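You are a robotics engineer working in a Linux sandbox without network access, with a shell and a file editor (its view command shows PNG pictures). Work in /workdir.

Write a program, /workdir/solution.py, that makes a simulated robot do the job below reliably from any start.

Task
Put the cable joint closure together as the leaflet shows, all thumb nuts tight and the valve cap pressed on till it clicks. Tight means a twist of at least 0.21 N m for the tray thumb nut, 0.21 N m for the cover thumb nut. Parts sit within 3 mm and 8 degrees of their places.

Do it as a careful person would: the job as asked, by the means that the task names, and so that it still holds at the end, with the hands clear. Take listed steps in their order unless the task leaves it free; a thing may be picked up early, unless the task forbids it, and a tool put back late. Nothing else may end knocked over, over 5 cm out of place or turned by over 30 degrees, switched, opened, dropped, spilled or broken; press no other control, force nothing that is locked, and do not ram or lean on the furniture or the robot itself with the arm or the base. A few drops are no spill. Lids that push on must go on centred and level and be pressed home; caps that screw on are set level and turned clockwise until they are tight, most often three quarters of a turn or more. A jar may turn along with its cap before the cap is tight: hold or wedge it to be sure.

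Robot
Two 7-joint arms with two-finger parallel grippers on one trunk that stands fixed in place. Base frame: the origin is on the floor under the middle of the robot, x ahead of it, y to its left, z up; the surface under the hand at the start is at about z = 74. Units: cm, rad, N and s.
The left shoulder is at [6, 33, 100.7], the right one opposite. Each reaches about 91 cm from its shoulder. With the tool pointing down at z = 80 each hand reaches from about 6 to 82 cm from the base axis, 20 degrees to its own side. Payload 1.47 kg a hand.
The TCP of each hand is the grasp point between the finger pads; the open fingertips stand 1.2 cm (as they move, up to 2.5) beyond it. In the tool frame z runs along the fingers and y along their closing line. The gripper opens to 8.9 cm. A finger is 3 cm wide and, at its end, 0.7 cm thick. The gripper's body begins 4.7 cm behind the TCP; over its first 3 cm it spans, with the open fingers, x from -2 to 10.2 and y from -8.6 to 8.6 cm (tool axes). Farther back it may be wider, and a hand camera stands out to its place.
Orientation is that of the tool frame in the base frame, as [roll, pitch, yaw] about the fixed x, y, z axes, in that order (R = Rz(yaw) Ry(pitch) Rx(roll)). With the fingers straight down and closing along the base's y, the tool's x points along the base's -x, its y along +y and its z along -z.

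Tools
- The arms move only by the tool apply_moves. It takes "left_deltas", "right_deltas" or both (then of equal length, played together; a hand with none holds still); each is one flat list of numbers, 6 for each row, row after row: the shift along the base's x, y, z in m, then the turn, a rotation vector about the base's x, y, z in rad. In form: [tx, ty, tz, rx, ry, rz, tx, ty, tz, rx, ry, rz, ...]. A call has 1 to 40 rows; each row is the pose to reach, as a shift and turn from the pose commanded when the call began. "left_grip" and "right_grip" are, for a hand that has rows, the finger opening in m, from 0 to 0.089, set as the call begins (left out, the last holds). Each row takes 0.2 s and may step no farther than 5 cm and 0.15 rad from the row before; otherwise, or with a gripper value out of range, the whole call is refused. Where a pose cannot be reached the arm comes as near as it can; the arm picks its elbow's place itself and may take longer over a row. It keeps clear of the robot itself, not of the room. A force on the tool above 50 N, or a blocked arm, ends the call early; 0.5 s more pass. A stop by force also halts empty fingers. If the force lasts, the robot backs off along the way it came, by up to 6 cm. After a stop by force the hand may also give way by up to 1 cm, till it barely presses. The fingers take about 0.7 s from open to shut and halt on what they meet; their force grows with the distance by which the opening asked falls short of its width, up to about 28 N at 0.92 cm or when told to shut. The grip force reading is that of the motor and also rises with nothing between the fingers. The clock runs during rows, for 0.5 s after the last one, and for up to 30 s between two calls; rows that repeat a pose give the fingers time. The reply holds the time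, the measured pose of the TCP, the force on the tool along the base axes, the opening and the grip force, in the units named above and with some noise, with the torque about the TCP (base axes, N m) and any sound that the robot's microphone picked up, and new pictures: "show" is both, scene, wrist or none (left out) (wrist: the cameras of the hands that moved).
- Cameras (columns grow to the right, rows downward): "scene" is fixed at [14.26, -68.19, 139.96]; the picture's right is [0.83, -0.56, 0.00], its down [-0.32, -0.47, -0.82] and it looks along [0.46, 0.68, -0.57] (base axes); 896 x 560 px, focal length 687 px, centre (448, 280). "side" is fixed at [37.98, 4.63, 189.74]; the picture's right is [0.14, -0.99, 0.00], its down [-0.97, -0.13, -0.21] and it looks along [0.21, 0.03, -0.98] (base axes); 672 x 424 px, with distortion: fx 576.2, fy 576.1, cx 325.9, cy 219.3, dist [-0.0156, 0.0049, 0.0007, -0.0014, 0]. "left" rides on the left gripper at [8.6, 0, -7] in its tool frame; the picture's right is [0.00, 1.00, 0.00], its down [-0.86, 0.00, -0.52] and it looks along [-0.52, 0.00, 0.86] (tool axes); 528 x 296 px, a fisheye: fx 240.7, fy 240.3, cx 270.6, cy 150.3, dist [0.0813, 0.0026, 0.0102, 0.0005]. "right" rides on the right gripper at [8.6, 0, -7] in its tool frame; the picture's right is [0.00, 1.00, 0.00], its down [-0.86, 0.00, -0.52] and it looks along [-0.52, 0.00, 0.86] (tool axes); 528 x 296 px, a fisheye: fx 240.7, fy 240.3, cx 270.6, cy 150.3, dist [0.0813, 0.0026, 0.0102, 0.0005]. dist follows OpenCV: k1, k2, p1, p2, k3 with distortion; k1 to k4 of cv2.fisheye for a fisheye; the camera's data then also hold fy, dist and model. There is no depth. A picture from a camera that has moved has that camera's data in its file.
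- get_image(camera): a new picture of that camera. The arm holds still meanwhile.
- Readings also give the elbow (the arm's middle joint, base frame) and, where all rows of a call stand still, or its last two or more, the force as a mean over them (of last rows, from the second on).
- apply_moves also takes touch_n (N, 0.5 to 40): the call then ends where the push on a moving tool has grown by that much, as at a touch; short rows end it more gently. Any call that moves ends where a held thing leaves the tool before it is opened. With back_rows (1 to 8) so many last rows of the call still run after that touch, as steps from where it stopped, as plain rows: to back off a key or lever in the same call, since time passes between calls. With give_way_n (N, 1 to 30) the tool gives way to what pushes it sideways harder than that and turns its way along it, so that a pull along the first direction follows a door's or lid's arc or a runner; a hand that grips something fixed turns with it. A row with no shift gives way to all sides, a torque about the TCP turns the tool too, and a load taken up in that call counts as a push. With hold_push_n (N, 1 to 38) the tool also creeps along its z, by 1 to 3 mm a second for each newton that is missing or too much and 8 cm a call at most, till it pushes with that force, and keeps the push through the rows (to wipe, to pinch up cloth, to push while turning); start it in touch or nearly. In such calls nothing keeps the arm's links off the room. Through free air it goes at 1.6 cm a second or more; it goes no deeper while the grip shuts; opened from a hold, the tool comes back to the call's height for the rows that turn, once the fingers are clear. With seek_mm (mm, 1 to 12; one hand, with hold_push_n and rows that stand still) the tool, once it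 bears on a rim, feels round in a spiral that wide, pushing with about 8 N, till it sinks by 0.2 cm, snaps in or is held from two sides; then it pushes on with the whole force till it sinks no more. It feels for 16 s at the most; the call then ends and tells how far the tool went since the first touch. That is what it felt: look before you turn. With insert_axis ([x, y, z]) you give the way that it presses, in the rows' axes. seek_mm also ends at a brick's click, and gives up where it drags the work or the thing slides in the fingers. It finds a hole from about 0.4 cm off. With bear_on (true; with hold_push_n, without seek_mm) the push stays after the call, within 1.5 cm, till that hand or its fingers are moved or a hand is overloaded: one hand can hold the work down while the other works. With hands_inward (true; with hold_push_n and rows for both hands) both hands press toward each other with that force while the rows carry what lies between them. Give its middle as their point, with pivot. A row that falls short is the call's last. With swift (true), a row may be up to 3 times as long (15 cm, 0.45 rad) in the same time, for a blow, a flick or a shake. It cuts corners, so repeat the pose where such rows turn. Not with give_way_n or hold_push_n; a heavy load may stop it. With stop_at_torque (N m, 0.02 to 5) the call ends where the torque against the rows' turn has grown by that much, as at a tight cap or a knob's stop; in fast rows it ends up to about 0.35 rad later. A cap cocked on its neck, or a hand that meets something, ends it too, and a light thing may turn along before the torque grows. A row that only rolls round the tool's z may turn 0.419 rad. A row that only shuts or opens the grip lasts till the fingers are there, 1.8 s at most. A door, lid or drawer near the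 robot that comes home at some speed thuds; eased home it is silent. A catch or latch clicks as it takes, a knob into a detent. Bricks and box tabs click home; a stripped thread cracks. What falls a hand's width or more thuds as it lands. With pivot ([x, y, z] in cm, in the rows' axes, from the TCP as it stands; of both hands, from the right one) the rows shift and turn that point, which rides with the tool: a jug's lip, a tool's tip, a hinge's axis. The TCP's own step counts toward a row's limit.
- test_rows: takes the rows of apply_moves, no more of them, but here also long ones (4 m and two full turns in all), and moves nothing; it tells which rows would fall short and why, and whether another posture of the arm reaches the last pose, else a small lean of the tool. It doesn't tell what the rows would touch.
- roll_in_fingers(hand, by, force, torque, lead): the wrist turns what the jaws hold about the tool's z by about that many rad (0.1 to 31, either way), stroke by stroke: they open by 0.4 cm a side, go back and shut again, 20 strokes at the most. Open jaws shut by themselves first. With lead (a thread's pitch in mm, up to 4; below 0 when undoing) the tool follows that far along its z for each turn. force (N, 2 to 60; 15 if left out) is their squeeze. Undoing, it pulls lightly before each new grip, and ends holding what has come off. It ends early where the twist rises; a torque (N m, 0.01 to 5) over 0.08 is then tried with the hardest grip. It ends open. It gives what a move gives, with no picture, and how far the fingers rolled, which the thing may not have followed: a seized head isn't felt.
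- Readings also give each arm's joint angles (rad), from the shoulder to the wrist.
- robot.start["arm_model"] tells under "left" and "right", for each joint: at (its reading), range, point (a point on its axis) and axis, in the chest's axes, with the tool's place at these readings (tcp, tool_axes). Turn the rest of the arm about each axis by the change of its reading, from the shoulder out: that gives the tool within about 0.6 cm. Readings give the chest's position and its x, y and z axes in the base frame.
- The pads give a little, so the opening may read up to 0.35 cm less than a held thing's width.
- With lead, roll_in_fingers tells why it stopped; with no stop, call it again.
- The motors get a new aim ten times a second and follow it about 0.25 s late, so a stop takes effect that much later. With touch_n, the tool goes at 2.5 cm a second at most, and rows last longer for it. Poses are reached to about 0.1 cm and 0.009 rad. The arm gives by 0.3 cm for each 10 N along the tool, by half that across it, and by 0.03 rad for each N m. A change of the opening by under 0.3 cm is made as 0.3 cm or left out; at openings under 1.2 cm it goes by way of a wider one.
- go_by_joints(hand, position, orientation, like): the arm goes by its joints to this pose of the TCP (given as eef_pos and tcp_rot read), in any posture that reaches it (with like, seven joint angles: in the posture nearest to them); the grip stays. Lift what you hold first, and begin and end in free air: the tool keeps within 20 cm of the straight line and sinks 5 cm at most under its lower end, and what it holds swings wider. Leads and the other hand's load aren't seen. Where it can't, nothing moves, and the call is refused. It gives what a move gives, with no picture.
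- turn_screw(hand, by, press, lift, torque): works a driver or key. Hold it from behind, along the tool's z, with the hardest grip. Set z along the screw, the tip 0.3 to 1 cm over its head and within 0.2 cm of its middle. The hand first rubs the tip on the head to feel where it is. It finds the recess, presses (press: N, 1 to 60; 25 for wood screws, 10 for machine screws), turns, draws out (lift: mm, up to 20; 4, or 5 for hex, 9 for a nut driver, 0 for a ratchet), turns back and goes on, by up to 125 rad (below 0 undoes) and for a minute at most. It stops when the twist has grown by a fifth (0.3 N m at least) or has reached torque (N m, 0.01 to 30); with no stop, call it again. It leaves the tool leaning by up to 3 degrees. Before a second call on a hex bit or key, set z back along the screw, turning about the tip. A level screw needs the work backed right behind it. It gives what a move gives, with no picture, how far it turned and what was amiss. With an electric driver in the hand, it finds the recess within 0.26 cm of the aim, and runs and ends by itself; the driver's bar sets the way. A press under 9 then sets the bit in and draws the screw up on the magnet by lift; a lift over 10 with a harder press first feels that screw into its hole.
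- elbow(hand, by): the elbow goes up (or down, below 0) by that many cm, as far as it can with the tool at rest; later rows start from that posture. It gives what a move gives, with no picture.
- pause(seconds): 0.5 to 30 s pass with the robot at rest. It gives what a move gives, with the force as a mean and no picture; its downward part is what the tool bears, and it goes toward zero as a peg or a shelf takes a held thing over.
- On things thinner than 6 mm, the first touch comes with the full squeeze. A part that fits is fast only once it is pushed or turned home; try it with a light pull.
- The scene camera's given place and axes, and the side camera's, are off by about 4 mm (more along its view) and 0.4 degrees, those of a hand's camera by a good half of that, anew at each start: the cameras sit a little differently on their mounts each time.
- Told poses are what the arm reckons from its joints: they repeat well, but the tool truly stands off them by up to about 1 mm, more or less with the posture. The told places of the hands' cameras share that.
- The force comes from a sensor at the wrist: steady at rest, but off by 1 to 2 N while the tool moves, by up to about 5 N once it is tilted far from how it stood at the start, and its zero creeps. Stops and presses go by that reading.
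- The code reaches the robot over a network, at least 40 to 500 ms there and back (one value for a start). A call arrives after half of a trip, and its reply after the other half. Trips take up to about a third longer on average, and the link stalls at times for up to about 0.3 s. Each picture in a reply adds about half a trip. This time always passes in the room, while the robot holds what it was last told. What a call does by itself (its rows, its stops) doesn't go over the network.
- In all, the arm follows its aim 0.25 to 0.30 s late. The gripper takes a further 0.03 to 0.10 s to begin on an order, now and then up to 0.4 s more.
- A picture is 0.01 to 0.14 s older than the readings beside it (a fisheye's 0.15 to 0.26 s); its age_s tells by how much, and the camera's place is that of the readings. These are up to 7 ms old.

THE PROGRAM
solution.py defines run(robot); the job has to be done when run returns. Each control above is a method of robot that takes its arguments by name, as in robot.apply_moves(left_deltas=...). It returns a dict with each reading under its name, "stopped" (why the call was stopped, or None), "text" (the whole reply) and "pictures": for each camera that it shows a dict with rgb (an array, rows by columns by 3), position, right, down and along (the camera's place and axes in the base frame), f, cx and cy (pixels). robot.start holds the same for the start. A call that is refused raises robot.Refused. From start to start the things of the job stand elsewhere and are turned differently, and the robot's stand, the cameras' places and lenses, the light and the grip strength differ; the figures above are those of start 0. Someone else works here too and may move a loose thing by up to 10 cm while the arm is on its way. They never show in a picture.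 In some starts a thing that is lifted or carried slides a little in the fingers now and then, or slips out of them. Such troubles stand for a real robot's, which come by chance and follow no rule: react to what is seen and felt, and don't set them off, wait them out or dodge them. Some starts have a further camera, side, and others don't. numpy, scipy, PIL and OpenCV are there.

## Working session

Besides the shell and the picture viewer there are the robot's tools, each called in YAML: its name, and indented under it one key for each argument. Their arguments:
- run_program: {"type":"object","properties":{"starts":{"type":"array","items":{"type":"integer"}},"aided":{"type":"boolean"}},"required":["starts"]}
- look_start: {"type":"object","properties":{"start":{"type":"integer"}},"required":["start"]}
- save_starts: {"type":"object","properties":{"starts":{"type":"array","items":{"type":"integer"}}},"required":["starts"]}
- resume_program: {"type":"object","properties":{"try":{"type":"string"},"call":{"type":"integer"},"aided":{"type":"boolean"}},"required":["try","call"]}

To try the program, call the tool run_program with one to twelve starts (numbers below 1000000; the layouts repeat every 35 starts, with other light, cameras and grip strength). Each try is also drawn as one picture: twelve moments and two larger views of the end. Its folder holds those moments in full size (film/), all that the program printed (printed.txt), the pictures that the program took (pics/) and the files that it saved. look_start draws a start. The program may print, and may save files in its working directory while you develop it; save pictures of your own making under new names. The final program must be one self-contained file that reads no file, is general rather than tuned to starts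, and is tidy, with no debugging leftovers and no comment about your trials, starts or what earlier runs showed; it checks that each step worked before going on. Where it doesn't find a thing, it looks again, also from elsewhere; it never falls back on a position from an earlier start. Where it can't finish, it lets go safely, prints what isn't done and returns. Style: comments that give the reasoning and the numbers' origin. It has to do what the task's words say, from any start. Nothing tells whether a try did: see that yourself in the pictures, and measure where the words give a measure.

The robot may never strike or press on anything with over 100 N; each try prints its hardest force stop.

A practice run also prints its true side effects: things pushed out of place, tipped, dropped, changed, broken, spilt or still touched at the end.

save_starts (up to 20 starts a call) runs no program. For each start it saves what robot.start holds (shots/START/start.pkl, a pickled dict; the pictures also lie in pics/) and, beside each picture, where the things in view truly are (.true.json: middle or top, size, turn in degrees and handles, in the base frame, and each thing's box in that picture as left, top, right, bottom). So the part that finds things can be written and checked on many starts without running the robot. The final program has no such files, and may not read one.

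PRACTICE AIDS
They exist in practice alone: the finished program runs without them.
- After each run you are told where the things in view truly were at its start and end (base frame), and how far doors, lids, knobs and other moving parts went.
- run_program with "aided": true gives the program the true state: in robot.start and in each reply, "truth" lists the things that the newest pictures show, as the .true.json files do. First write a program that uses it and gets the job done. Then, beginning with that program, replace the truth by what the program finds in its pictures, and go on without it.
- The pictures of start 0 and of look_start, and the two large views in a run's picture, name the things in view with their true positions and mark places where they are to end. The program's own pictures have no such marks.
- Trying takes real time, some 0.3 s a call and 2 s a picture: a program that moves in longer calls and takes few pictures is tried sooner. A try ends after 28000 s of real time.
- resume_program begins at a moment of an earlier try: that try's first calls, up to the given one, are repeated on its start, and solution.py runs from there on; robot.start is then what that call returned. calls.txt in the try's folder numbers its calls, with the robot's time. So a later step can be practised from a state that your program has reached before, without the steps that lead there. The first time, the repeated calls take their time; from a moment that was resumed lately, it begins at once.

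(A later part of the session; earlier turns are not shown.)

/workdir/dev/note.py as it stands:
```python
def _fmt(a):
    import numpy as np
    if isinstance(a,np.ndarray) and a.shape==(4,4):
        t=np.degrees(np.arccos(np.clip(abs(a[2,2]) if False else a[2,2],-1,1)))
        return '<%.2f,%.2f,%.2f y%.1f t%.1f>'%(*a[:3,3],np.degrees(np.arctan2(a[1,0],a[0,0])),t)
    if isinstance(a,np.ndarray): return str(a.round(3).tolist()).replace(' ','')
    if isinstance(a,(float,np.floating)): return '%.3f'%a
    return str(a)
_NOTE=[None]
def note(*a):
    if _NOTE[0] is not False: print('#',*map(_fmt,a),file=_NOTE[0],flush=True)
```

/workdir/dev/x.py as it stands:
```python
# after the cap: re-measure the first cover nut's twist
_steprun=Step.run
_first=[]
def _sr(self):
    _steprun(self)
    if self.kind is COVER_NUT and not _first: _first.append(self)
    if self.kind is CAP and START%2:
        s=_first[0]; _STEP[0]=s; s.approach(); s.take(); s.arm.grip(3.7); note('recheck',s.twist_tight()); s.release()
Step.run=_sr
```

```bash
cd /workdir; ls; wc -l src/*.py mock.py; ls runs | tail -5; cat x.py; cat build.py
```

```text
build.py
cands.py
dev
lay.py
mock.py
mont.py
old
pics
plan.py
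runs
shots
sm.py
solution.py
src
start0
survchk.py
tr.sh
v
   96 src/a_geo.py
  186 src/b_shape.py
  214 src/c_parts.py
  125 src/d_view.py
  261 src/e_find.py
  184 src/f_arm.py
  133 src/g_plan.py
  558 src/h_job.py
  122 mock.py
 1879 total
014_start205
014_start206
014_start207
014_start208
014_start209
import glob,sys,re
src=''.join(open(f).read() for f in sorted(glob.glob('/workdir/src/*.py')))
if sys.argv[1:]==['final']:
    src=''.join(l for l in src.splitlines(True) if not l.lstrip().startswith('note('))
else:
    src+='\n'+''.join(open('/workdir/dev/'+f).read()+'\n' for f in ['note.py','spy.py']+sys.argv[1:])
compile(src,'solution.py','exec')
open('/workdir/solution.py','w').write(src)cat: x.py: No such file or directory
```

```bash
cd /workdir; cat mock.py
```

```text
"""Crude kinematic stand-in, only to smoke-test solution.py.  mock.py RUN [event ...]
events: move:KIND  slip:KIND:roll,pitch  slide:KIND:dx,dz,ry  shell:CALL  steps:0,1,2"""
import sys,os,pickle,runpy,numpy as np,cv2
from scipy.spatial.transform import Rotation
d='/tmp/mock%d'%int(os.environ.get('M',0)); os.makedirs(d,exist_ok=True); os.chdir(d)
if os.path.exists('log.pks'): os.remove('log.pks')
S=runpy.run_path('/workdir/solution.py'); globals().update({k:v for k,v in S.items() if not k.startswith('_')})
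K={k.name:k for k in S.values() if isinstance(k,Kind)}
L=[]
with open(f'/workdir/runs/{sys.argv[1]}/log.pks','rb') as f:
    while True:
        e=pickle.load(f)
        if len(e.get('things',()))>=20 and any(t[0]=='brown tray' for t in e['things']): break
        L.append(e)
W=[Thing(K[n],p.copy()) for n,p,_ in e['things']]
EV=[a.split(':') for a in sys.argv[2:]]
for ev in EV:
    if ev[0]=='steps': STEPS[:]=[STEPS[int(i)] for i in ev[1].split(',')]
ALL=list(STEPS); rng=np.random.default_rng(1)
RGB=dict(mat=(140,172,195),red=(200,35,35),orange=(230,110,30),yellow=(230,195,40),lime=(130,170,50),green=(40,150,70),blue=(40,80,200),white=(225,225,222),pale=(185,185,185),grey=(140,140,142),colourless=(220,220,218),any=(170,160,150),dark=(62,62,64))
RGB=np.array([RGB.get(c,(150,150,150)) for c in COLOURS],float)
def event(name,kind):
    for ev in EV:
        if ev[0]==name and ev[1].replace('_',' ')==kind: EV.remove(ev); print('EVENT',ev); return [float(x) for x in ev[2].split(',')] if ev[2:] else [0]
class Refused(Exception): pass
class Hand: pass
class Robot:
    Refused=Refused
    def __init__(s):
        s.base={k:v for k,v in L[0]['state'].items()}; s.H={}; s.t=0; s.n=0
        for h in('left','right'):
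            a=s.H[h]=Hand(); a.pic=[e['pic'] for e in L if e['cam']==h][0]
            a.T=frame(s.base[h+'_eef_pos'],Rotation.from_euler('xyz',s.base[h+'_tcp_rot']).as_rotvec()); a.cam=Camera(a.pic,a.T)
            a.w=8.9; a.held=None; a.side=1 if h=='left' else -1; a.wound=s.base[h+'_joint angles'][6]*a.side; a.F=0; a.Tz=0
            uv=(grid(np.arange(296),np.arange(528))[:,::-1]-a.cam.centre)/a.cam.focal; r=np.hypot(*uv.T); th=np.linspace(0,1.4,300)
            th=np.interp(r,th*np.polyval(a.cam.stretch,th**2),th); a.rays=np.c_[uv/r[:,None]*np.sin(th)[:,None],np.cos(th)]
        s.start=s.reply(None,'',['left','right'])
    def render(s,a):
        C=a.T@a.cam.mount; R=a.rays@C[:3,:3].T; o=C[:3,3]
        depth=np.where(R[:,2]<0,(TABLE-o[2])/np.minimum(R[:,2],-1e-6),1e4); im=np.tile(RGB[0],(len(R),1)); hit=o+R*depth[:,None]
        im[(hit[:,0]<25)|(hit[:,0]>100)]=(120,100,130)
        for sh,P,dull in [(t.kind.shape,t.pose,t.kind in DULLER) for t in W]+[(gripper_shape(a.w),a.T,True)]:
            m=carry(P,sh.middle)-o; idx=np.flatnonzero((m@m-(R@m)**2<sh.radius**2)&(R@m>-sh.radius))
            eye=carry(inverse(P),o); pts=eye+R[idx]@P[:3,:3]
            B=Shape(); B.block(*zip(sh.low,sh.high)); k=np.isfinite(B.entry(eye,pts)); idx,pts=idx[k],pts[k]
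            if not len(idx): continue
            E=sh._entries(eye,pts,0); t=E.min(0); k=t<depth[idx]; which=E.argmin(0)[k]; p=eye+(pts[k]-eye)*t[k,None]
            top=np.r_[sh.boxes[:,1,2],sh.rods[:,4]][which]; low=np.r_[sh.boxes[:,0,2],sh.rods[:,3]][which]
            xs=np.r_[sh.boxes[:,:,0],np.full((len(sh.rods),2),99)][which]
            shade=np.where((abs(p[:,2]-top)<1e-3)|(abs(p[:,2]-low)<1e-3),1,np.where(abs(p[:,:1]-xs).min(1)<1e-3,.82,.7))
            im[idx[k]]=RGB[np.array(sh.box_colours+sh.rod_colours)[which]]*shade[:,None]*(.42 if dull else 1); depth[idx[k]]=t[k]
        im=cv2.GaussianBlur(im.reshape(296,528,3),(0,0),.7)+rng.normal(0,1.5,(296,528,3))
        return {**a.pic,'rgb':np.clip(im,0,255).astype('u1')}
    def reply(s,stopped,text,show):
        o=dict(s.base,stopped=stopped,text=text+('\n'+stopped if stopped else ''),time_s=round(s.t,1),pictures={h:s.render(s.H[h]) for h in show})
        o['text']=o['text'].strip() or 'time_s'
        for h,a in s.H.items():
            o.update({h+'_eef_pos':a.T[:3,3].round(2).tolist(),h+'_tcp_rot':Rotation.from_matrix(a.T[:3,:3]).as_euler('xyz').round(3).tolist(),h+'_width':round(a.w,2),h+'_contact_force':[0,0,a.F],h+'_wrist_torque':[0,0,round(a.Tz,2)],h+'_joint angles':[0,.5,rng.choice([0,0,0,.9]),0,0,0,float(a.wound*a.side)]})
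        return o
    def seat_of(s,t):
        for k,seat in ALL:
            if k is t.kind and gap(W[0].pose@seat,t.pose)<1: return W[0].pose@seat
    def floor(s,t):
        g=s.seat_of(t)
        if g is None: return t.pose[2,3]+TABLE-underside(t.kind.shape,t.pose)
        if gap(g,t.pose)>.3: return g[2,3]+t.kind.lead
        return g[2,3]+(max(0,.55-getattr(t,'turn',0)/62.8) if t.kind.twist else 0)
    def goto(s,a,T):
        rel=lambda T:lean_and_yaw(T)[1]-np.arctan2(T[1,3]-33*a.side,T[0,3]-6)
        a.wound+=wrap(rel(T)-a.wound); a.T=T
        assert abs(a.wound)<3.4,('wrist',a.wound)
    def elbow(s,hand,by): return s.reply(None,'',[])
    def go_by_joints(s,hand,position,orientation,like):
        a=s.H[hand]; a.T=frame(position,Rotation.from_euler('xyz',orientation).as_rotvec()); a.wound=0
        if a.held: a.held.pose=a.T@a.rel
        return s.reply(None,'',[])
    def apply_moves(s,**k):
        import json; json.dumps(k); s.n+=1
        if event('shell',str(s.n)):
            D=nudged(W[0].pose,(2,5,0),(0,0,.1))@inverse(W[0].pose)
            for t in [t for t in W if t is W[0] or (s.seat_of(t) is not None and all(t is not a.held for a in s.H.values()))]: t.pose=D@t.pose
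        h='left' if 'left_deltas' in k else 'right'; a=s.H[h]; rows=np.reshape(k[h+'_deltas'],(-1,6)); T0=a.T; stopped=None; text=''; a.F=0
        if h+'_grip' in k:
            w=k[h+'_grip']*100
            if a.held and w>a.w: a.held.pose[2,3]=s.floor(a.held); a.held.pose=settled(a.held.kind.shape,a.held.pose); a.held=None; a.Tz=0
            if not a.held:
                for t in W[1:]:
                    sh=t.kind.shape; ys=np.linspace(-a.w/2,a.w/2,181); P=grid(np.linspace(-1.5,1.5,13),ys,finger_length(a.w)-np.arange(0,2,.25))
                    if gap(t.pose,a.T)>10 or t.kind is LEAFLET: continue
                    y=P[sh.distance(carry(inverse(t.pose)@a.T,P))<0.01,1]
                    if len(y) and np.ptp(y)>w:
                        w=np.ptp(y); t.pose=nudged(t.pose,-a.T[:3,1]*(y.max()+y.min())/2); a.held=t; a.rel=inverse(a.T)@t.pose; break
                a.w=w
        poses=[nudged(T0,r[:3]*100,r[3:]) for r in rows]; f=3 if k.get('swift') else 1
        for A,B in zip([T0]+poses,poses):
            tv=turn_between(A,B); roll=np.linalg.norm(np.cross(tv,A[:3,2]))<.02
            if np.linalg.norm((A-B)[:3,3])>5*f or np.linalg.norm(tv)>max(.15*f,.419*roll) or len(rows)>40: raise Refused('row too long')
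        for i,T in enumerate(poses):
            t=a.held; dyaw=-turn_between(a.T,T)[2]; s.goto(a,T); s.t+=.2
            if t:
                t.pose=T@a.rel; fl=s.floor(t)
                if t.kind.twist and s.seat_of(t) is not None and t.pose[2,3]<fl+.15:
                    t.turn=getattr(t,'turn',0)+dyaw; a.Tz=min(.35,.02+max(0,t.turn-34)*.4); t.pose[2,3]=fl
                    if a.Tz>k.get('stop_at_torque',9): stopped='stopped: the torque'; break
                if (T@a.rel)[2,3]<fl and 'touch_n' in k: a.T=raised(T,fl-(T@a.rel)[2,3]); t.pose=a.T@a.rel; stopped='stopped: touch'; break
                if k.get('swift') and i==len(poses)//3:
                    if (v:=event('slide',t.kind.name)): a.rel=nudged(a.rel,(v[0],0,v[1]),(0,v[2],0))
                    elif (v:=event('slip',t.kind.name)):
                        pts=grid(*[np.arange(-8,8.)]*2,[0])+(*T[:2,3],TABLE+1); p=max(pts,key=lambda p:min(sh.box_distance(carry(inverse(P),p)) for sh,P in solids(W,t)))
                        t.pose=flat(*p,rng.uniform(0,6))@frame(turn=np.radians([*v,0])); t.pose[2,3]=s.floor(t); a.held=None; a.w=0; stopped='stopped: the held thing left the tool'; break
            elif k.get('swift'):
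                for t in W:
                    if gap(t.pose,T)<8 and T[2,3]<90 and s.n>18 and event('move',t.kind.name):
                        pts=t.pose[:3,3]+8*np.c_[np.cos(np.arange(12)),np.sin(np.arange(12)),np.zeros(12)]
                        t.pose[:3,3]=max(pts,key=lambda p:min(sh.box_distance(carry(inverse(P),p)) for sh,P in solids(W,t)))
        if 'hold_push_n' in k and a.held:
            t=a.held; a.T=raised(a.T,s.floor(t)-(a.T@a.rel)[2,3]); t.pose=a.T@a.rel; a.F=k['hold_push_n']; text='heard: snap'*(t.kind is CAP)
        s.t+=1
        return s.reply(stopped,text,[h] if 'show' in k else [])
try: S['run'](Robot())
finally: sys.tracebacklimit=-1+6
print('off:',[(k.name,round(min(float(np.linalg.norm((t.pose-W[0].pose@seat)[:3,3])) for t in W if t.kind is k),1)) for k,seat in ALL if min(np.linalg.norm((t.pose-W[0].pose@seat)[:3,3]) for t in W if t.kind is k)>.3],'unused',EV)
```

```bash
cd /workdir; cat src/a_geo.py src/b_shape.py src/c_parts.py
```

```text
"""Assemble the cable joint closure as its leaflet shows.

Order (leaflet panels 2 to 7): four seals, desiccant cartridge and earth link, the splice trays
(blue, orange, green, brown from the bottom up), tray lid and its brass nut, the cover, its four
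yellow nuts and the valve cap.

Everything is found by fitting small CAD-like models to the edges in the hand cameras' pictures.
Lengths are in cm, angles in rad, forces in N.  A pose is a 4 x 4 matrix.
"""
import itertools
from contextlib import suppress
from dataclasses import dataclass, replace

import cv2
import numpy as np
from scipy.spatial import cKDTree
from scipy.spatial.transform import Rotation

TABLE = 74.0    # height of the bench top, from the task


# ------------------------------------------------------------------------------------------------
# Poses
# ------------------------------------------------------------------------------------------------

def frame(shift=(0, 0, 0), turn=(0, 0, 0)):
    """The pose with this origin and this rotation vector."""
    pose = np.eye(4)
    pose[:3, :3] = cv2.Rodrigues(np.array(turn, float))[0]
    pose[:3, 3] = shift
    return pose


def flat(x=0.0, y=0.0, z=0.0, yaw=0.0):
    return frame((x, y, z), (0, 0, yaw))


def inverse(pose):
    back = np.eye(4)
    back[:3, :3] = pose[:3, :3].T
    back[:3, 3] = -pose[:3, 3] @ pose[:3, :3]
    return back


def carry(pose, points):
    """Points given in a frame, expressed in that frame's parent."""
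    return np.asarray(points, float) @ pose[:3, :3].T + pose[:3, 3]


def nudged(pose, shift=(0, 0, 0), turn=(0, 0, 0)):
    """The pose shifted along, and turned in place about, its parent's axes."""
    moved = frame(turn=turn) @ pose
    moved[:3, 3] = pose[:3, 3] + shift
    return moved


def raised(pose, by):
    return nudged(pose, (0, 0, by))


def turn_between(a, b):
    """The rotation vector, in the parent's axes, that takes pose a to pose b."""
    return Rotation.from_matrix(b[:3, :3] @ a[:3, :3].T).as_rotvec()


def tilt(pose):
    """The angle between a pose's z and straight up."""
    return float(np.arccos(np.clip(pose[2, 2], -1, 1)))


def gap(a, b):
    """Horizontal distance between two poses."""
    return float(np.hypot(*(a[:2, 3] - b[:2, 3])))


def wrap(angle):
    return (angle + np.pi) % (2 * np.pi) - np.pi


def unit(vectors):
    return vectors / (np.linalg.norm(vectors, axis=-1, keepdims=True) + 1e-12)


def first(pair):
    return pair[0]


def grid(*axes):
    return np.stack(np.meshgrid(*axes, indexing="ij"), -1).reshape(-1, len(axes))


def spread(half, step):
    """Evenly spaced values from -half to half, with 0 among them."""
    return np.linspace(-half, half, 2 * int(np.ceil(half / step)) + 1)


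# ------------------------------------------------------------------------------------------------
# Models
# ------------------------------------------------------------------------------------------------

# Ranges of hue (degrees), saturation and value, in pictures balanced on the blue bench mat.  They
# are wide enough for the gripper's shadow, so brass counts as yellow and brown as orange.
HUES = (-30, 330)
COLOURS = {
    "mat": [((185, 222), (0.18, 0.45), (0.45, 9))],
    "red": [((-15, 11), (0.45, 1), (0.1, 9))],
    "orange": [((11, 36), (0.25, 1), (0.2, 9))],
    "yellow": [((34, 72), (0.17, 1), (0.25, 9))],
    "lime": [((68, 112), (0.25, 1), (0.15, 9))],
    "green": [((115, 165), (0.28, 1), (0.15, 9))],
    "blue": [((212, 240), (0.47, 1), (0.15, 9))],
    "white": [(HUES, (0, 0.17), (0.9, 9))],
    "pale": [(HUES, (0, 0.21), (0.55, 9))],
    "grey": [(HUES, (0, 0.22), (0.2, 1.05))],
    "dark": [(HUES, (0, 0.3), (0, 0.6))],
    "colourless": [(HUES, (0, 0.19), (0, 9))],
    "any": [(HUES, (0, 1), (0, 9))],
}
COLOURS["brassy"] = COLOURS["yellow"] + COLOURS["white"]    # brass may mirror a lamp


class Shape:
    """Coloured boxes and upright cylinders, and points along the edges a camera can see."""

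    def __init__(self, spacing=1.0, colour="dark", swing=np.pi / 2):
        self.spacing = spacing  # between the edge points
        self.colour = colour    # the main colour, by which the thing is looked for
        self.swing = swing      # how far it may stand turned, either way
        self.boxes, self.box_colours = np.zeros((0, 2, 3)), []
        self.rods, self.rod_colours = np.zeros((0, 5)), []
        self.points, self.tangents = np.zeros((0, 3)), np.zeros((0, 3))
        self.low, self.high = np.full(3, np.inf), np.full(3, -np.inf)

    @property
    def middle(self):
        return (self.low + self.high) / 2

    @property
    def radius(self):
        return np.linalg.norm(self.high - self.low) / 2

    @property
    def is_round(self):
        """Round parts look the same at any yaw, all others after half a turn."""
        return not len(self.boxes)

    @property
    def heart(self):
        """The middle of what has the main colour, if that is one solid; else of the whole."""
        middles = np.vstack([self.boxes.mean(1), np.c_[self.rods[:, :2], self.rods[:, 3:].mean(1)]])
        own = middles[np.array(self.box_colours + self.rod_colours) == list(COLOURS).index(self.colour)]
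        return own[0] if len(own) == 1 else self.middle

    def _edge(self, points, tangents):
        self.points = np.vstack([self.points, points])
        self.tangents = np.vstack([self.tangents, np.broadcast_to(tangents, points.shape)])

    def _solid(self, low, high, colour):
        self.low, self.high = np.minimum(self.low, low), np.maximum(self.high, high)
        return list(COLOURS).index(colour or self.colour)

    def line(self, a, b):
        a, b = np.array(a, float), np.array(b, float)
        count = max(2, int(np.linalg.norm(b - a) / self.spacing))
        self._edge(a + (b - a) * (np.arange(count)[:, None] + 0.5) / count, unit(b - a))

    def loop(self, corners, z):
        for a, b in zip(corners, corners[1:] + corners[:1]):
            self.line((*a, z), (*b, z))

    def circle(self, x, y, z, radius):
        count = max(10, int(2 * np.pi * radius / self.spacing))
        angle = np.arange(count) * 2 * np.pi / count
        cos, sin = np.cos(angle), np.sin(angle)
        self._edge(np.c_[cos, sin, 0 * cos] * radius + (x, y, z), np.c_[-sin, cos, 0 * cos])

    def prism(self, corners, low, high):
        self.loop(corners, low)
        self.loop(corners, high)
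        for corner in corners:
            self.line((*corner, low), (*corner, high))

    def block(self, xs, ys, zs, colour=None):
        """A solid box whose edges are not used."""
        corners = np.sort(np.array([xs, ys, zs], float).T, axis=0)
        self.boxes = np.vstack([self.boxes, [corners]])
        self.box_colours.append(self._solid(*corners, colour))

    def box(self, xs, ys, zs, colour=None):
        self.block(xs, ys, zs, colour)
        self.prism(rectangle(xs, ys), *zs)

    def rod(self, x, y, radius, low, high, colour=None):
        """A solid cylinder whose rims are not used."""
        self.rods = np.vstack([self.rods, (x, y, radius, low, high)])
        self.rod_colours.append(
            self._solid((x - radius, y - radius, low), (x + radius, y + radius, high), colour))

    def cylinder(self, x, y, radius, low, high, colour=None):
        self.rod(x, y, radius, low, high, colour)
        self.circle(x, y, low, radius)
        self.circle(x, y, high, radius)

    def edges(self, eye):
        """Edge points and directions, with the outlines that the cylinders show to this eye."""
        points, tangents = [self.points], [self.tangents]
        for x, y, radius, low, high in self.rods:
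            away = np.hypot(eye[0] - x, eye[1] - y)
            if away <= radius:
                continue
            count = max(2, int((high - low) / self.spacing))
            z = low + (high - low) * (np.arange(count) + 0.5) / count
            for side in (-1, 1):
                angle = np.arctan2(eye[1] - y, eye[0] - x) + side * np.arccos(radius / away)
                points.append(grid([x + radius * np.cos(angle)], [y + radius * np.sin(angle)], z))
                tangents.append(np.tile((0.0, 0.0, 1.0), (count, 1)))
        return np.vstack(points), np.vstack(tangents)

    def _entries(self, eye, points, grown):
        """Where each ray from the eye (0) through a point (1) enters each solid; else inf."""
        rays = points - eye
        rays = np.where(np.abs(rays) < 1e-9, 1e-9, rays)

        def slab(low, high, axis):
            a = (low[:, None] - grown - eye[axis]) / rays[:, axis]
            b = (high[:, None] + grown - eye[axis]) / rays[:, axis]
            return np.minimum(a, b), np.maximum(a, b)

        def shared(*spans):
            near = np.max([span[0] for span in spans], axis=0)
            far = np.min([span[1] for span in spans], axis=0)
            return np.where((near < far) & (far > 0), near, np.inf)

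        offset = eye[:2] - self.rods[:, :2]
        square = (rays[:, :2] ** 2).sum(1)
        nearest = -offset @ rays[:, :2].T / square
        outside = (offset ** 2).sum(1) - (self.rods[:, 2] + grown) ** 2
        half = np.sqrt(np.maximum(nearest ** 2 - outside[:, None] / square, 0))
        return np.vstack([
            shared(*(slab(self.boxes[:, 0, k], self.boxes[:, 1, k], k) for k in range(3))),
            shared((nearest - half, nearest + half), slab(self.rods[:, 3], self.rods[:, 4], 2))])

    def entry(self, eye, points, grown=0.0):
        return self._entries(eye, points, grown).min(0)

    def patches(self, eye):
        """An even spread of surface points that the eye sees, their colours, and points beside."""
        margin = 0.3 + 0.1 * self.radius
        across = np.linalg.svd((self.middle - eye)[None])[2][1:]
        steps = np.linspace(-1, 1, 21) * (self.radius + margin)
        plane = self.middle + grid(steps, steps) @ across
        entries = self._entries(eye, plane, 0.0)
        inside = np.isfinite(entries).any(0)
        beside = np.isfinite(self.entry(eye, plane, margin)) & ~inside
        surface = eye + (plane[inside] - eye) * entries.min(0)[inside, None]
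        colours = np.array(self.box_colours + self.rod_colours)[entries.argmin(0)[inside]]
        return surface, colours, plane[beside]

    def box_distance(self, points):
        """How far each point is from the box around the whole shape; below 0 inside it."""
        past = np.maximum(self.low - points, points - self.high)
        return np.linalg.norm(np.maximum(past, 0), axis=-1) + np.minimum(past.max(-1), 0)

    def distance(self, points):
        """How far each point is from the solid; below 0 inside it."""
        points = points[:, None]
        past_box = np.maximum(self.boxes[:, 0] - points, points - self.boxes[:, 1])
        past_rod = np.stack([
            np.linalg.norm(points[..., :2] - self.rods[:, :2], axis=-1) - self.rods[:, 2],
            np.maximum(self.rods[:, 3] - points[..., 2], points[..., 2] - self.rods[:, 4])], -1)
        return np.hstack([np.linalg.norm(np.maximum(past, 0), axis=-1) + np.minimum(past.max(-1), 0)
                          for past in (past_box, past_rod)]).min(1)


def rectangle(xs, ys):
    return [(xs[0], ys[0]), (xs[1], ys[0]), (xs[1], ys[1]), (xs[0], ys[1])]


def both(half):
    return (-half, half)


# The parts' sizes are measured from close-up pictures, to about 0.3 mm.  Each frame has its origin
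# in the middle of the underside.  The shell's x points from the cartridge ring to the brass pins.
STUDS = rectangle(both(9.0), both(6.6))
RIM, PLATE, STUD_TOP, TRAY_HEIGHT = 5.8, 0.7, 7.5, 1.0


def shell_shape():
    shape = Shape(0.45)
    shape.block(both(13.45), both(5.3), (0, 0.8))                               # floor
    shape.rod(-9.8, 0, 1.35, 0.8, 2.4)                                          # cartridge ring
    shape.circle(-9.8, 0, 2.4, 1.35)
    shape.circle(-9.8, 0, 2.4, 1.08)
    shape.rod(0, 0, 0.3, 4.7, 6.3, "pale")                                      # tray stud
    for side in (-1, 1):
        shape.block(both(13.45), (side * 4.8, side * 5.3), (0, 5.3))            # wall
        shape.block(both(13.45), (side * 4.8, side * 7.95), (5.3, RIM))         # flange
        shape.loop(rectangle(both(13.45), (side * 4.82, side * 7.95)), RIM)
        shape.loop(rectangle(both(13.43), (side * 5.44, side * 5.76)), RIM)     # gasket
        shape.block((side * 12.5, side * 13.45), both(5.3), (0, 2.4))           # end wall
        for ys in ((-4.8, -3.7), both(1.0), (3.7, 4.8)):                        # teeth by the slots
            shape.block((side * 12.5, side * 13.45), ys, (2.4, 5.0))
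            shape.block((side * 12.65, side * 13.35), ys, (5.0, RIM))
            shape.loop(rectangle((side * 12.65, side * 13.35), ys), RIM)
        shape.rod(side * 5.5, 0, 0.4, 1.2, 6.0)                                 # tray post
        shape.rod(9.8, side * 2.1, 0.3, 0.8, 3.0, "yellow")                     # earth pin
    for x, y in STUDS:
        shape.rod(x, y, 0.3, RIM, STUD_TOP - 0.1, "pale")
        shape.circle(x, y, STUD_TOP, 0.2)
    return shape


def stud_shape():
    """What shows of a cover stud above the cover."""
    shape = Shape(0.08, "pale")
    shape.rod(0, 0, 0.29, 0.1, 0.65)
    shape.rod(0, 0, 0.22, 0.8, 1.0)
    shape.circle(0, 0, 1.0, 0.22)
    return shape


def cover_shape():
    shape = Shape(0.45)
    shape.box(both(13.97), both(7.98), (0, PLATE))
    shape.box(both(7.5), both(2.48), (PLATE, 3.0))                              # grip
    shape.rod(0, 0, 0.36, 3.0, 4.1, "yellow")                                   # valve
    for x, y in STUDS:
        shape.circle(x, y, PLATE, 0.42)
    return shape


def seal_shape(colour):
    """An H in plan, with a foot that is chamfered by about 1.5 mm."""
    shape = Shape(0.15, colour)
    shape.block(both(1.0), both(1.2), (0.3, 3.38))
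    shape.block(both(0.88), both(1.15), (0, 0.3))
    for side in (-1, 1):
        shape.block((side * 0.56, side * 1.0), both(1.57), (0.3, 3.38))
        shape.block((side * 0.68, side * 0.88), both(1.45), (0, 0.3))
        shape.line((side * 0.88, -1.45, 0), (side * 0.88, 1.45, 0))
        shape.line((-0.6, side * 1.15, 0), (0.6, side * 1.15, 0))
    half = [(1.0, 1.57), (0.56, 1.57), (0.56, 1.2), (-0.56, 1.2), (-0.56, 1.57), (-1.0, 1.57)]
    outline = half + [(-x, -y) for x, y in half]
    shape.loop(outline, 3.38)
    for corner in outline:
        shape.line((*corner, 0.4), (*corner, 3.38))
    return shape


def tray_shape(colour, height=TRAY_HEIGHT):
    shape = Shape(0.25, colour)
    shape.box(both(7.0), both(2.7), (0, height))
    for x, radius in ((-5.5, 0.48), (0, 0.41), (5.5, 0.48)):
        shape.circle(x, 0, height, radius)
    if height == TRAY_HEIGHT:
        for side in (-1, 1):                                                    # striped pockets
            shape.block((side * 1.0, side * 4.6), both(2.1), (0.5, height + 0.001), "any")
    return shape


def link_shape():
    shape = Shape(0.15, "lime")
    shape.box(both(0.7), both(2.9), (0, 0.4), "brassy")
    shape.box(both(0.59), both(1.16), (0.4, 3.97))
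    for y in both(2.1):
        shape.circle(0, y, 0.4, 0.38)
    return shape


def cartridge_shape():
    shape = Shape(0.15, "yellow")
    shape.rod(0, 0, 0.945, 0.3, 3.6, "pale")
    shape.cylinder(0, 0, 0.85, 0, 0.05, "pale")                                 # chamfered foot
    shape.cylinder(0, 0, 1.0, 3.6, 4.58)
    return shape


def nut_shape():
    shape = Shape(0.15, "yellow")
    shape.rod(0, 0, 0.75, 0, 0.6, "brassy")
    shape.cylinder(0, 0, 1.34, 0.6, 1.6, "brassy")
    shape.circle(0, 0, 1.6, 0.31)
    shape.circle(0, 0, 0, 0.31)
    shape.circle(0, 0, 0, 0.75)
    return shape


def cap_shape():
    shape = Shape(0.12, "blue")
    shape.cylinder(0, 0, 0.78, 0, 1.67)
    shape.circle(0, 0, 0, 0.42)
    return shape


def leaflet_shape():
    """A board that leans back by 30 degrees from the origin, as a flight of steps, and its base."""
    shape = Shape(1.0, "colourless", swing=0.35)    # it faces its reader
    shape.block((0, 20), both(21.15), (0, 0.1))
    shape.block((0.6, 15.4), both(21.1), (0, 1.0))
    for share in np.arange(1, 13) / 12:
        shape.block((15.25 * share, 15.4), both(21.1), (0, 26.4 * share - 0.1))
    shape.line((0, -21.15, 0.2), (0, 21.15, 0.2))
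    for y in both(21.15):
        shape.line((0, y, 0.2), (15.25, y, 26.5))
        shape.line((0, y, 0.1), (20, y, 0.1))
    return shape


@dataclass(eq=False)
class Kind:
    """A sort of part, and how it is held and fitted."""
    name: str
    shape: Shape
    grips: tuple = ()       # (tool yaw in the part's frame, width); the first is used for fitting
    tip: float = 0.0        # height of the fingertips above the part's underside
    bite: float = 0.6       # from the fingertips up to the middle of the gripped faces
    lead: float = 0.0       # how far above its seat the part meets its slot, pins or posts
    push: float = 6.0       # force that takes it home
    twist: float = 0.0      # N m that the task asks of a nut
    stand: float = 0.0      # height of its underside above the bench as it is laid out


ACROSS_X, ACROSS_Y = np.pi / 2, 0.0
PUSH_FIT = 26.0     # the task gives 6 to 24 N for push fits

STUD = stud_shape()
SHELL = Kind("shell", shell_shape())
LEAFLET = Kind("leaflet", leaflet_shape())
COVER = Kind("cover", cover_shape(), ((ACROSS_Y, 5.0),), tip=1.0, bite=1.0, lead=1.7, push=10.0)
RED_SEAL = Kind("blanking seal", seal_shape("red"), ((ACROSS_X, 2.0), (ACROSS_Y, 3.15)),
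                tip=1.5, bite=0.9, lead=3.4, push=PUSH_FIT)
GREY_SEAL = replace(RED_SEAL, name="cable seal", shape=seal_shape("grey"))
CARTRIDGE = Kind("cartridge", cartridge_shape(), ((0.0, 2.0),), tip=2.9, bite=1.1,
                 lead=1.6, push=10.0)
LINK = Kind("earth link", link_shape(), ((ACROSS_X, 1.2), (ACROSS_Y, 2.4)), tip=2.6, bite=0.7,
            lead=2.6, push=12.0)
BLUE_TRAY = Kind("blue tray", tray_shape("blue"), ((ACROSS_Y, 5.4),), tip=0.18, bite=0.4, lead=5.4)
ORANGE_TRAY = replace(BLUE_TRAY, name="orange tray", shape=tray_shape("orange"), lead=4.4)
GREEN_TRAY = replace(BLUE_TRAY, name="green tray", shape=tray_shape("green"), lead=3.4)
BROWN_TRAY = replace(ORANGE_TRAY, name="brown tray", lead=2.4)
LID = replace(BLUE_TRAY, name="tray lid", shape=tray_shape("white", 0.4), tip=-0.12, bite=0.3,
              lead=1.4, stand=1.0)
COVER_NUT = Kind("cover thumb nut", nut_shape(), ((0.0, 2.7),), tip=0.45, lead=1.0,
                 twist=0.21)
TRAY_NUT = replace(COVER_NUT, name="tray thumb nut")
CAP = Kind("valve cap", cap_shape(), ((0.0, 1.6),), tip=0.35, lead=1.3,
           push=PUSH_FIT)

# Pairs that share a model and a colour range: the first of each is the duller one.
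DULLER = {TRAY_NUT: COVER_NUT, BROWN_TRAY: ORANGE_TRAY}
VIVID = 0.665   # saturation: brown and brass have 0.4 to 0.62, orange and yellow over 0.7

# The leaflet's steps, each with the part's seat in the shell's frame.
STEPS = [
    (RED_SEAL, flat(-13, 2.35, 2.4)), (GREY_SEAL, flat(-13, -2.35, 2.4)),
    (GREY_SEAL, flat(13, 2.35, 2.4)), (RED_SEAL, flat(13, -2.35, 2.4)),
    (CARTRIDGE, flat(-9.8, 0, 0.7)), (LINK, flat(9.8, 0, 0.7)),
    *[(kind, flat(z=1.2 + level * TRAY_HEIGHT))
      for level, kind in enumerate((BLUE_TRAY, ORANGE_TRAY, GREEN_TRAY, BROWN_TRAY, LID))],
    (TRAY_NUT, flat(z=1.6 + 4 * TRAY_HEIGHT)),
    (COVER, flat(z=RIM)),
    # Crosswise, so that the cover comes down evenly.
    *[(COVER_NUT, flat(*STUDS[corner], RIM + PLATE)) for corner in (0, 2, 1, 3)],
    (CAP, flat(z=RIM + 3.15)),
]


@dataclass(eq=False)
class Thing:
    """One part, where it was last seen; a fitted part also has its seat."""
    kind: Kind
    pose: np.ndarray
    seat: np.ndarray = None


def solids(things, *but):
    return [(thing.kind.shape, thing.pose) for thing in things if thing not in but]


def finger_length(opening):
    """TCP to fingertips.  They swing on 5.5 cm links: 1.2 cm when open, 2.5 cm at most."""
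    return np.sqrt(5.5 ** 2 - (opening / 2 - 0.9) ** 2) - 3.0


def gripper_shape(opening):
    """The hand in the tool's frame: the task's figures, and the fingers' steps from pictures."""
    shape, tip, inner = Shape(), finger_length(opening), opening / 2
    for side in (-1, 1):
        for thick, start, end in ((0.7, 0, 2.0), (1.25, 2.0, 4.5), (2.3, 4.5, 5.1), (3.3, 5.1, 7.5)):
            shape.block(both(1.5), (side * inner, side * (inner + thick)), (tip - start, tip - end))
    shape.block(both(2.0), both(max(6.0, inner + 4.2)), (-4.7, -7.7))
    shape.block(both(4.0), both(6.5), (-7.7, -22))
    return shape
```

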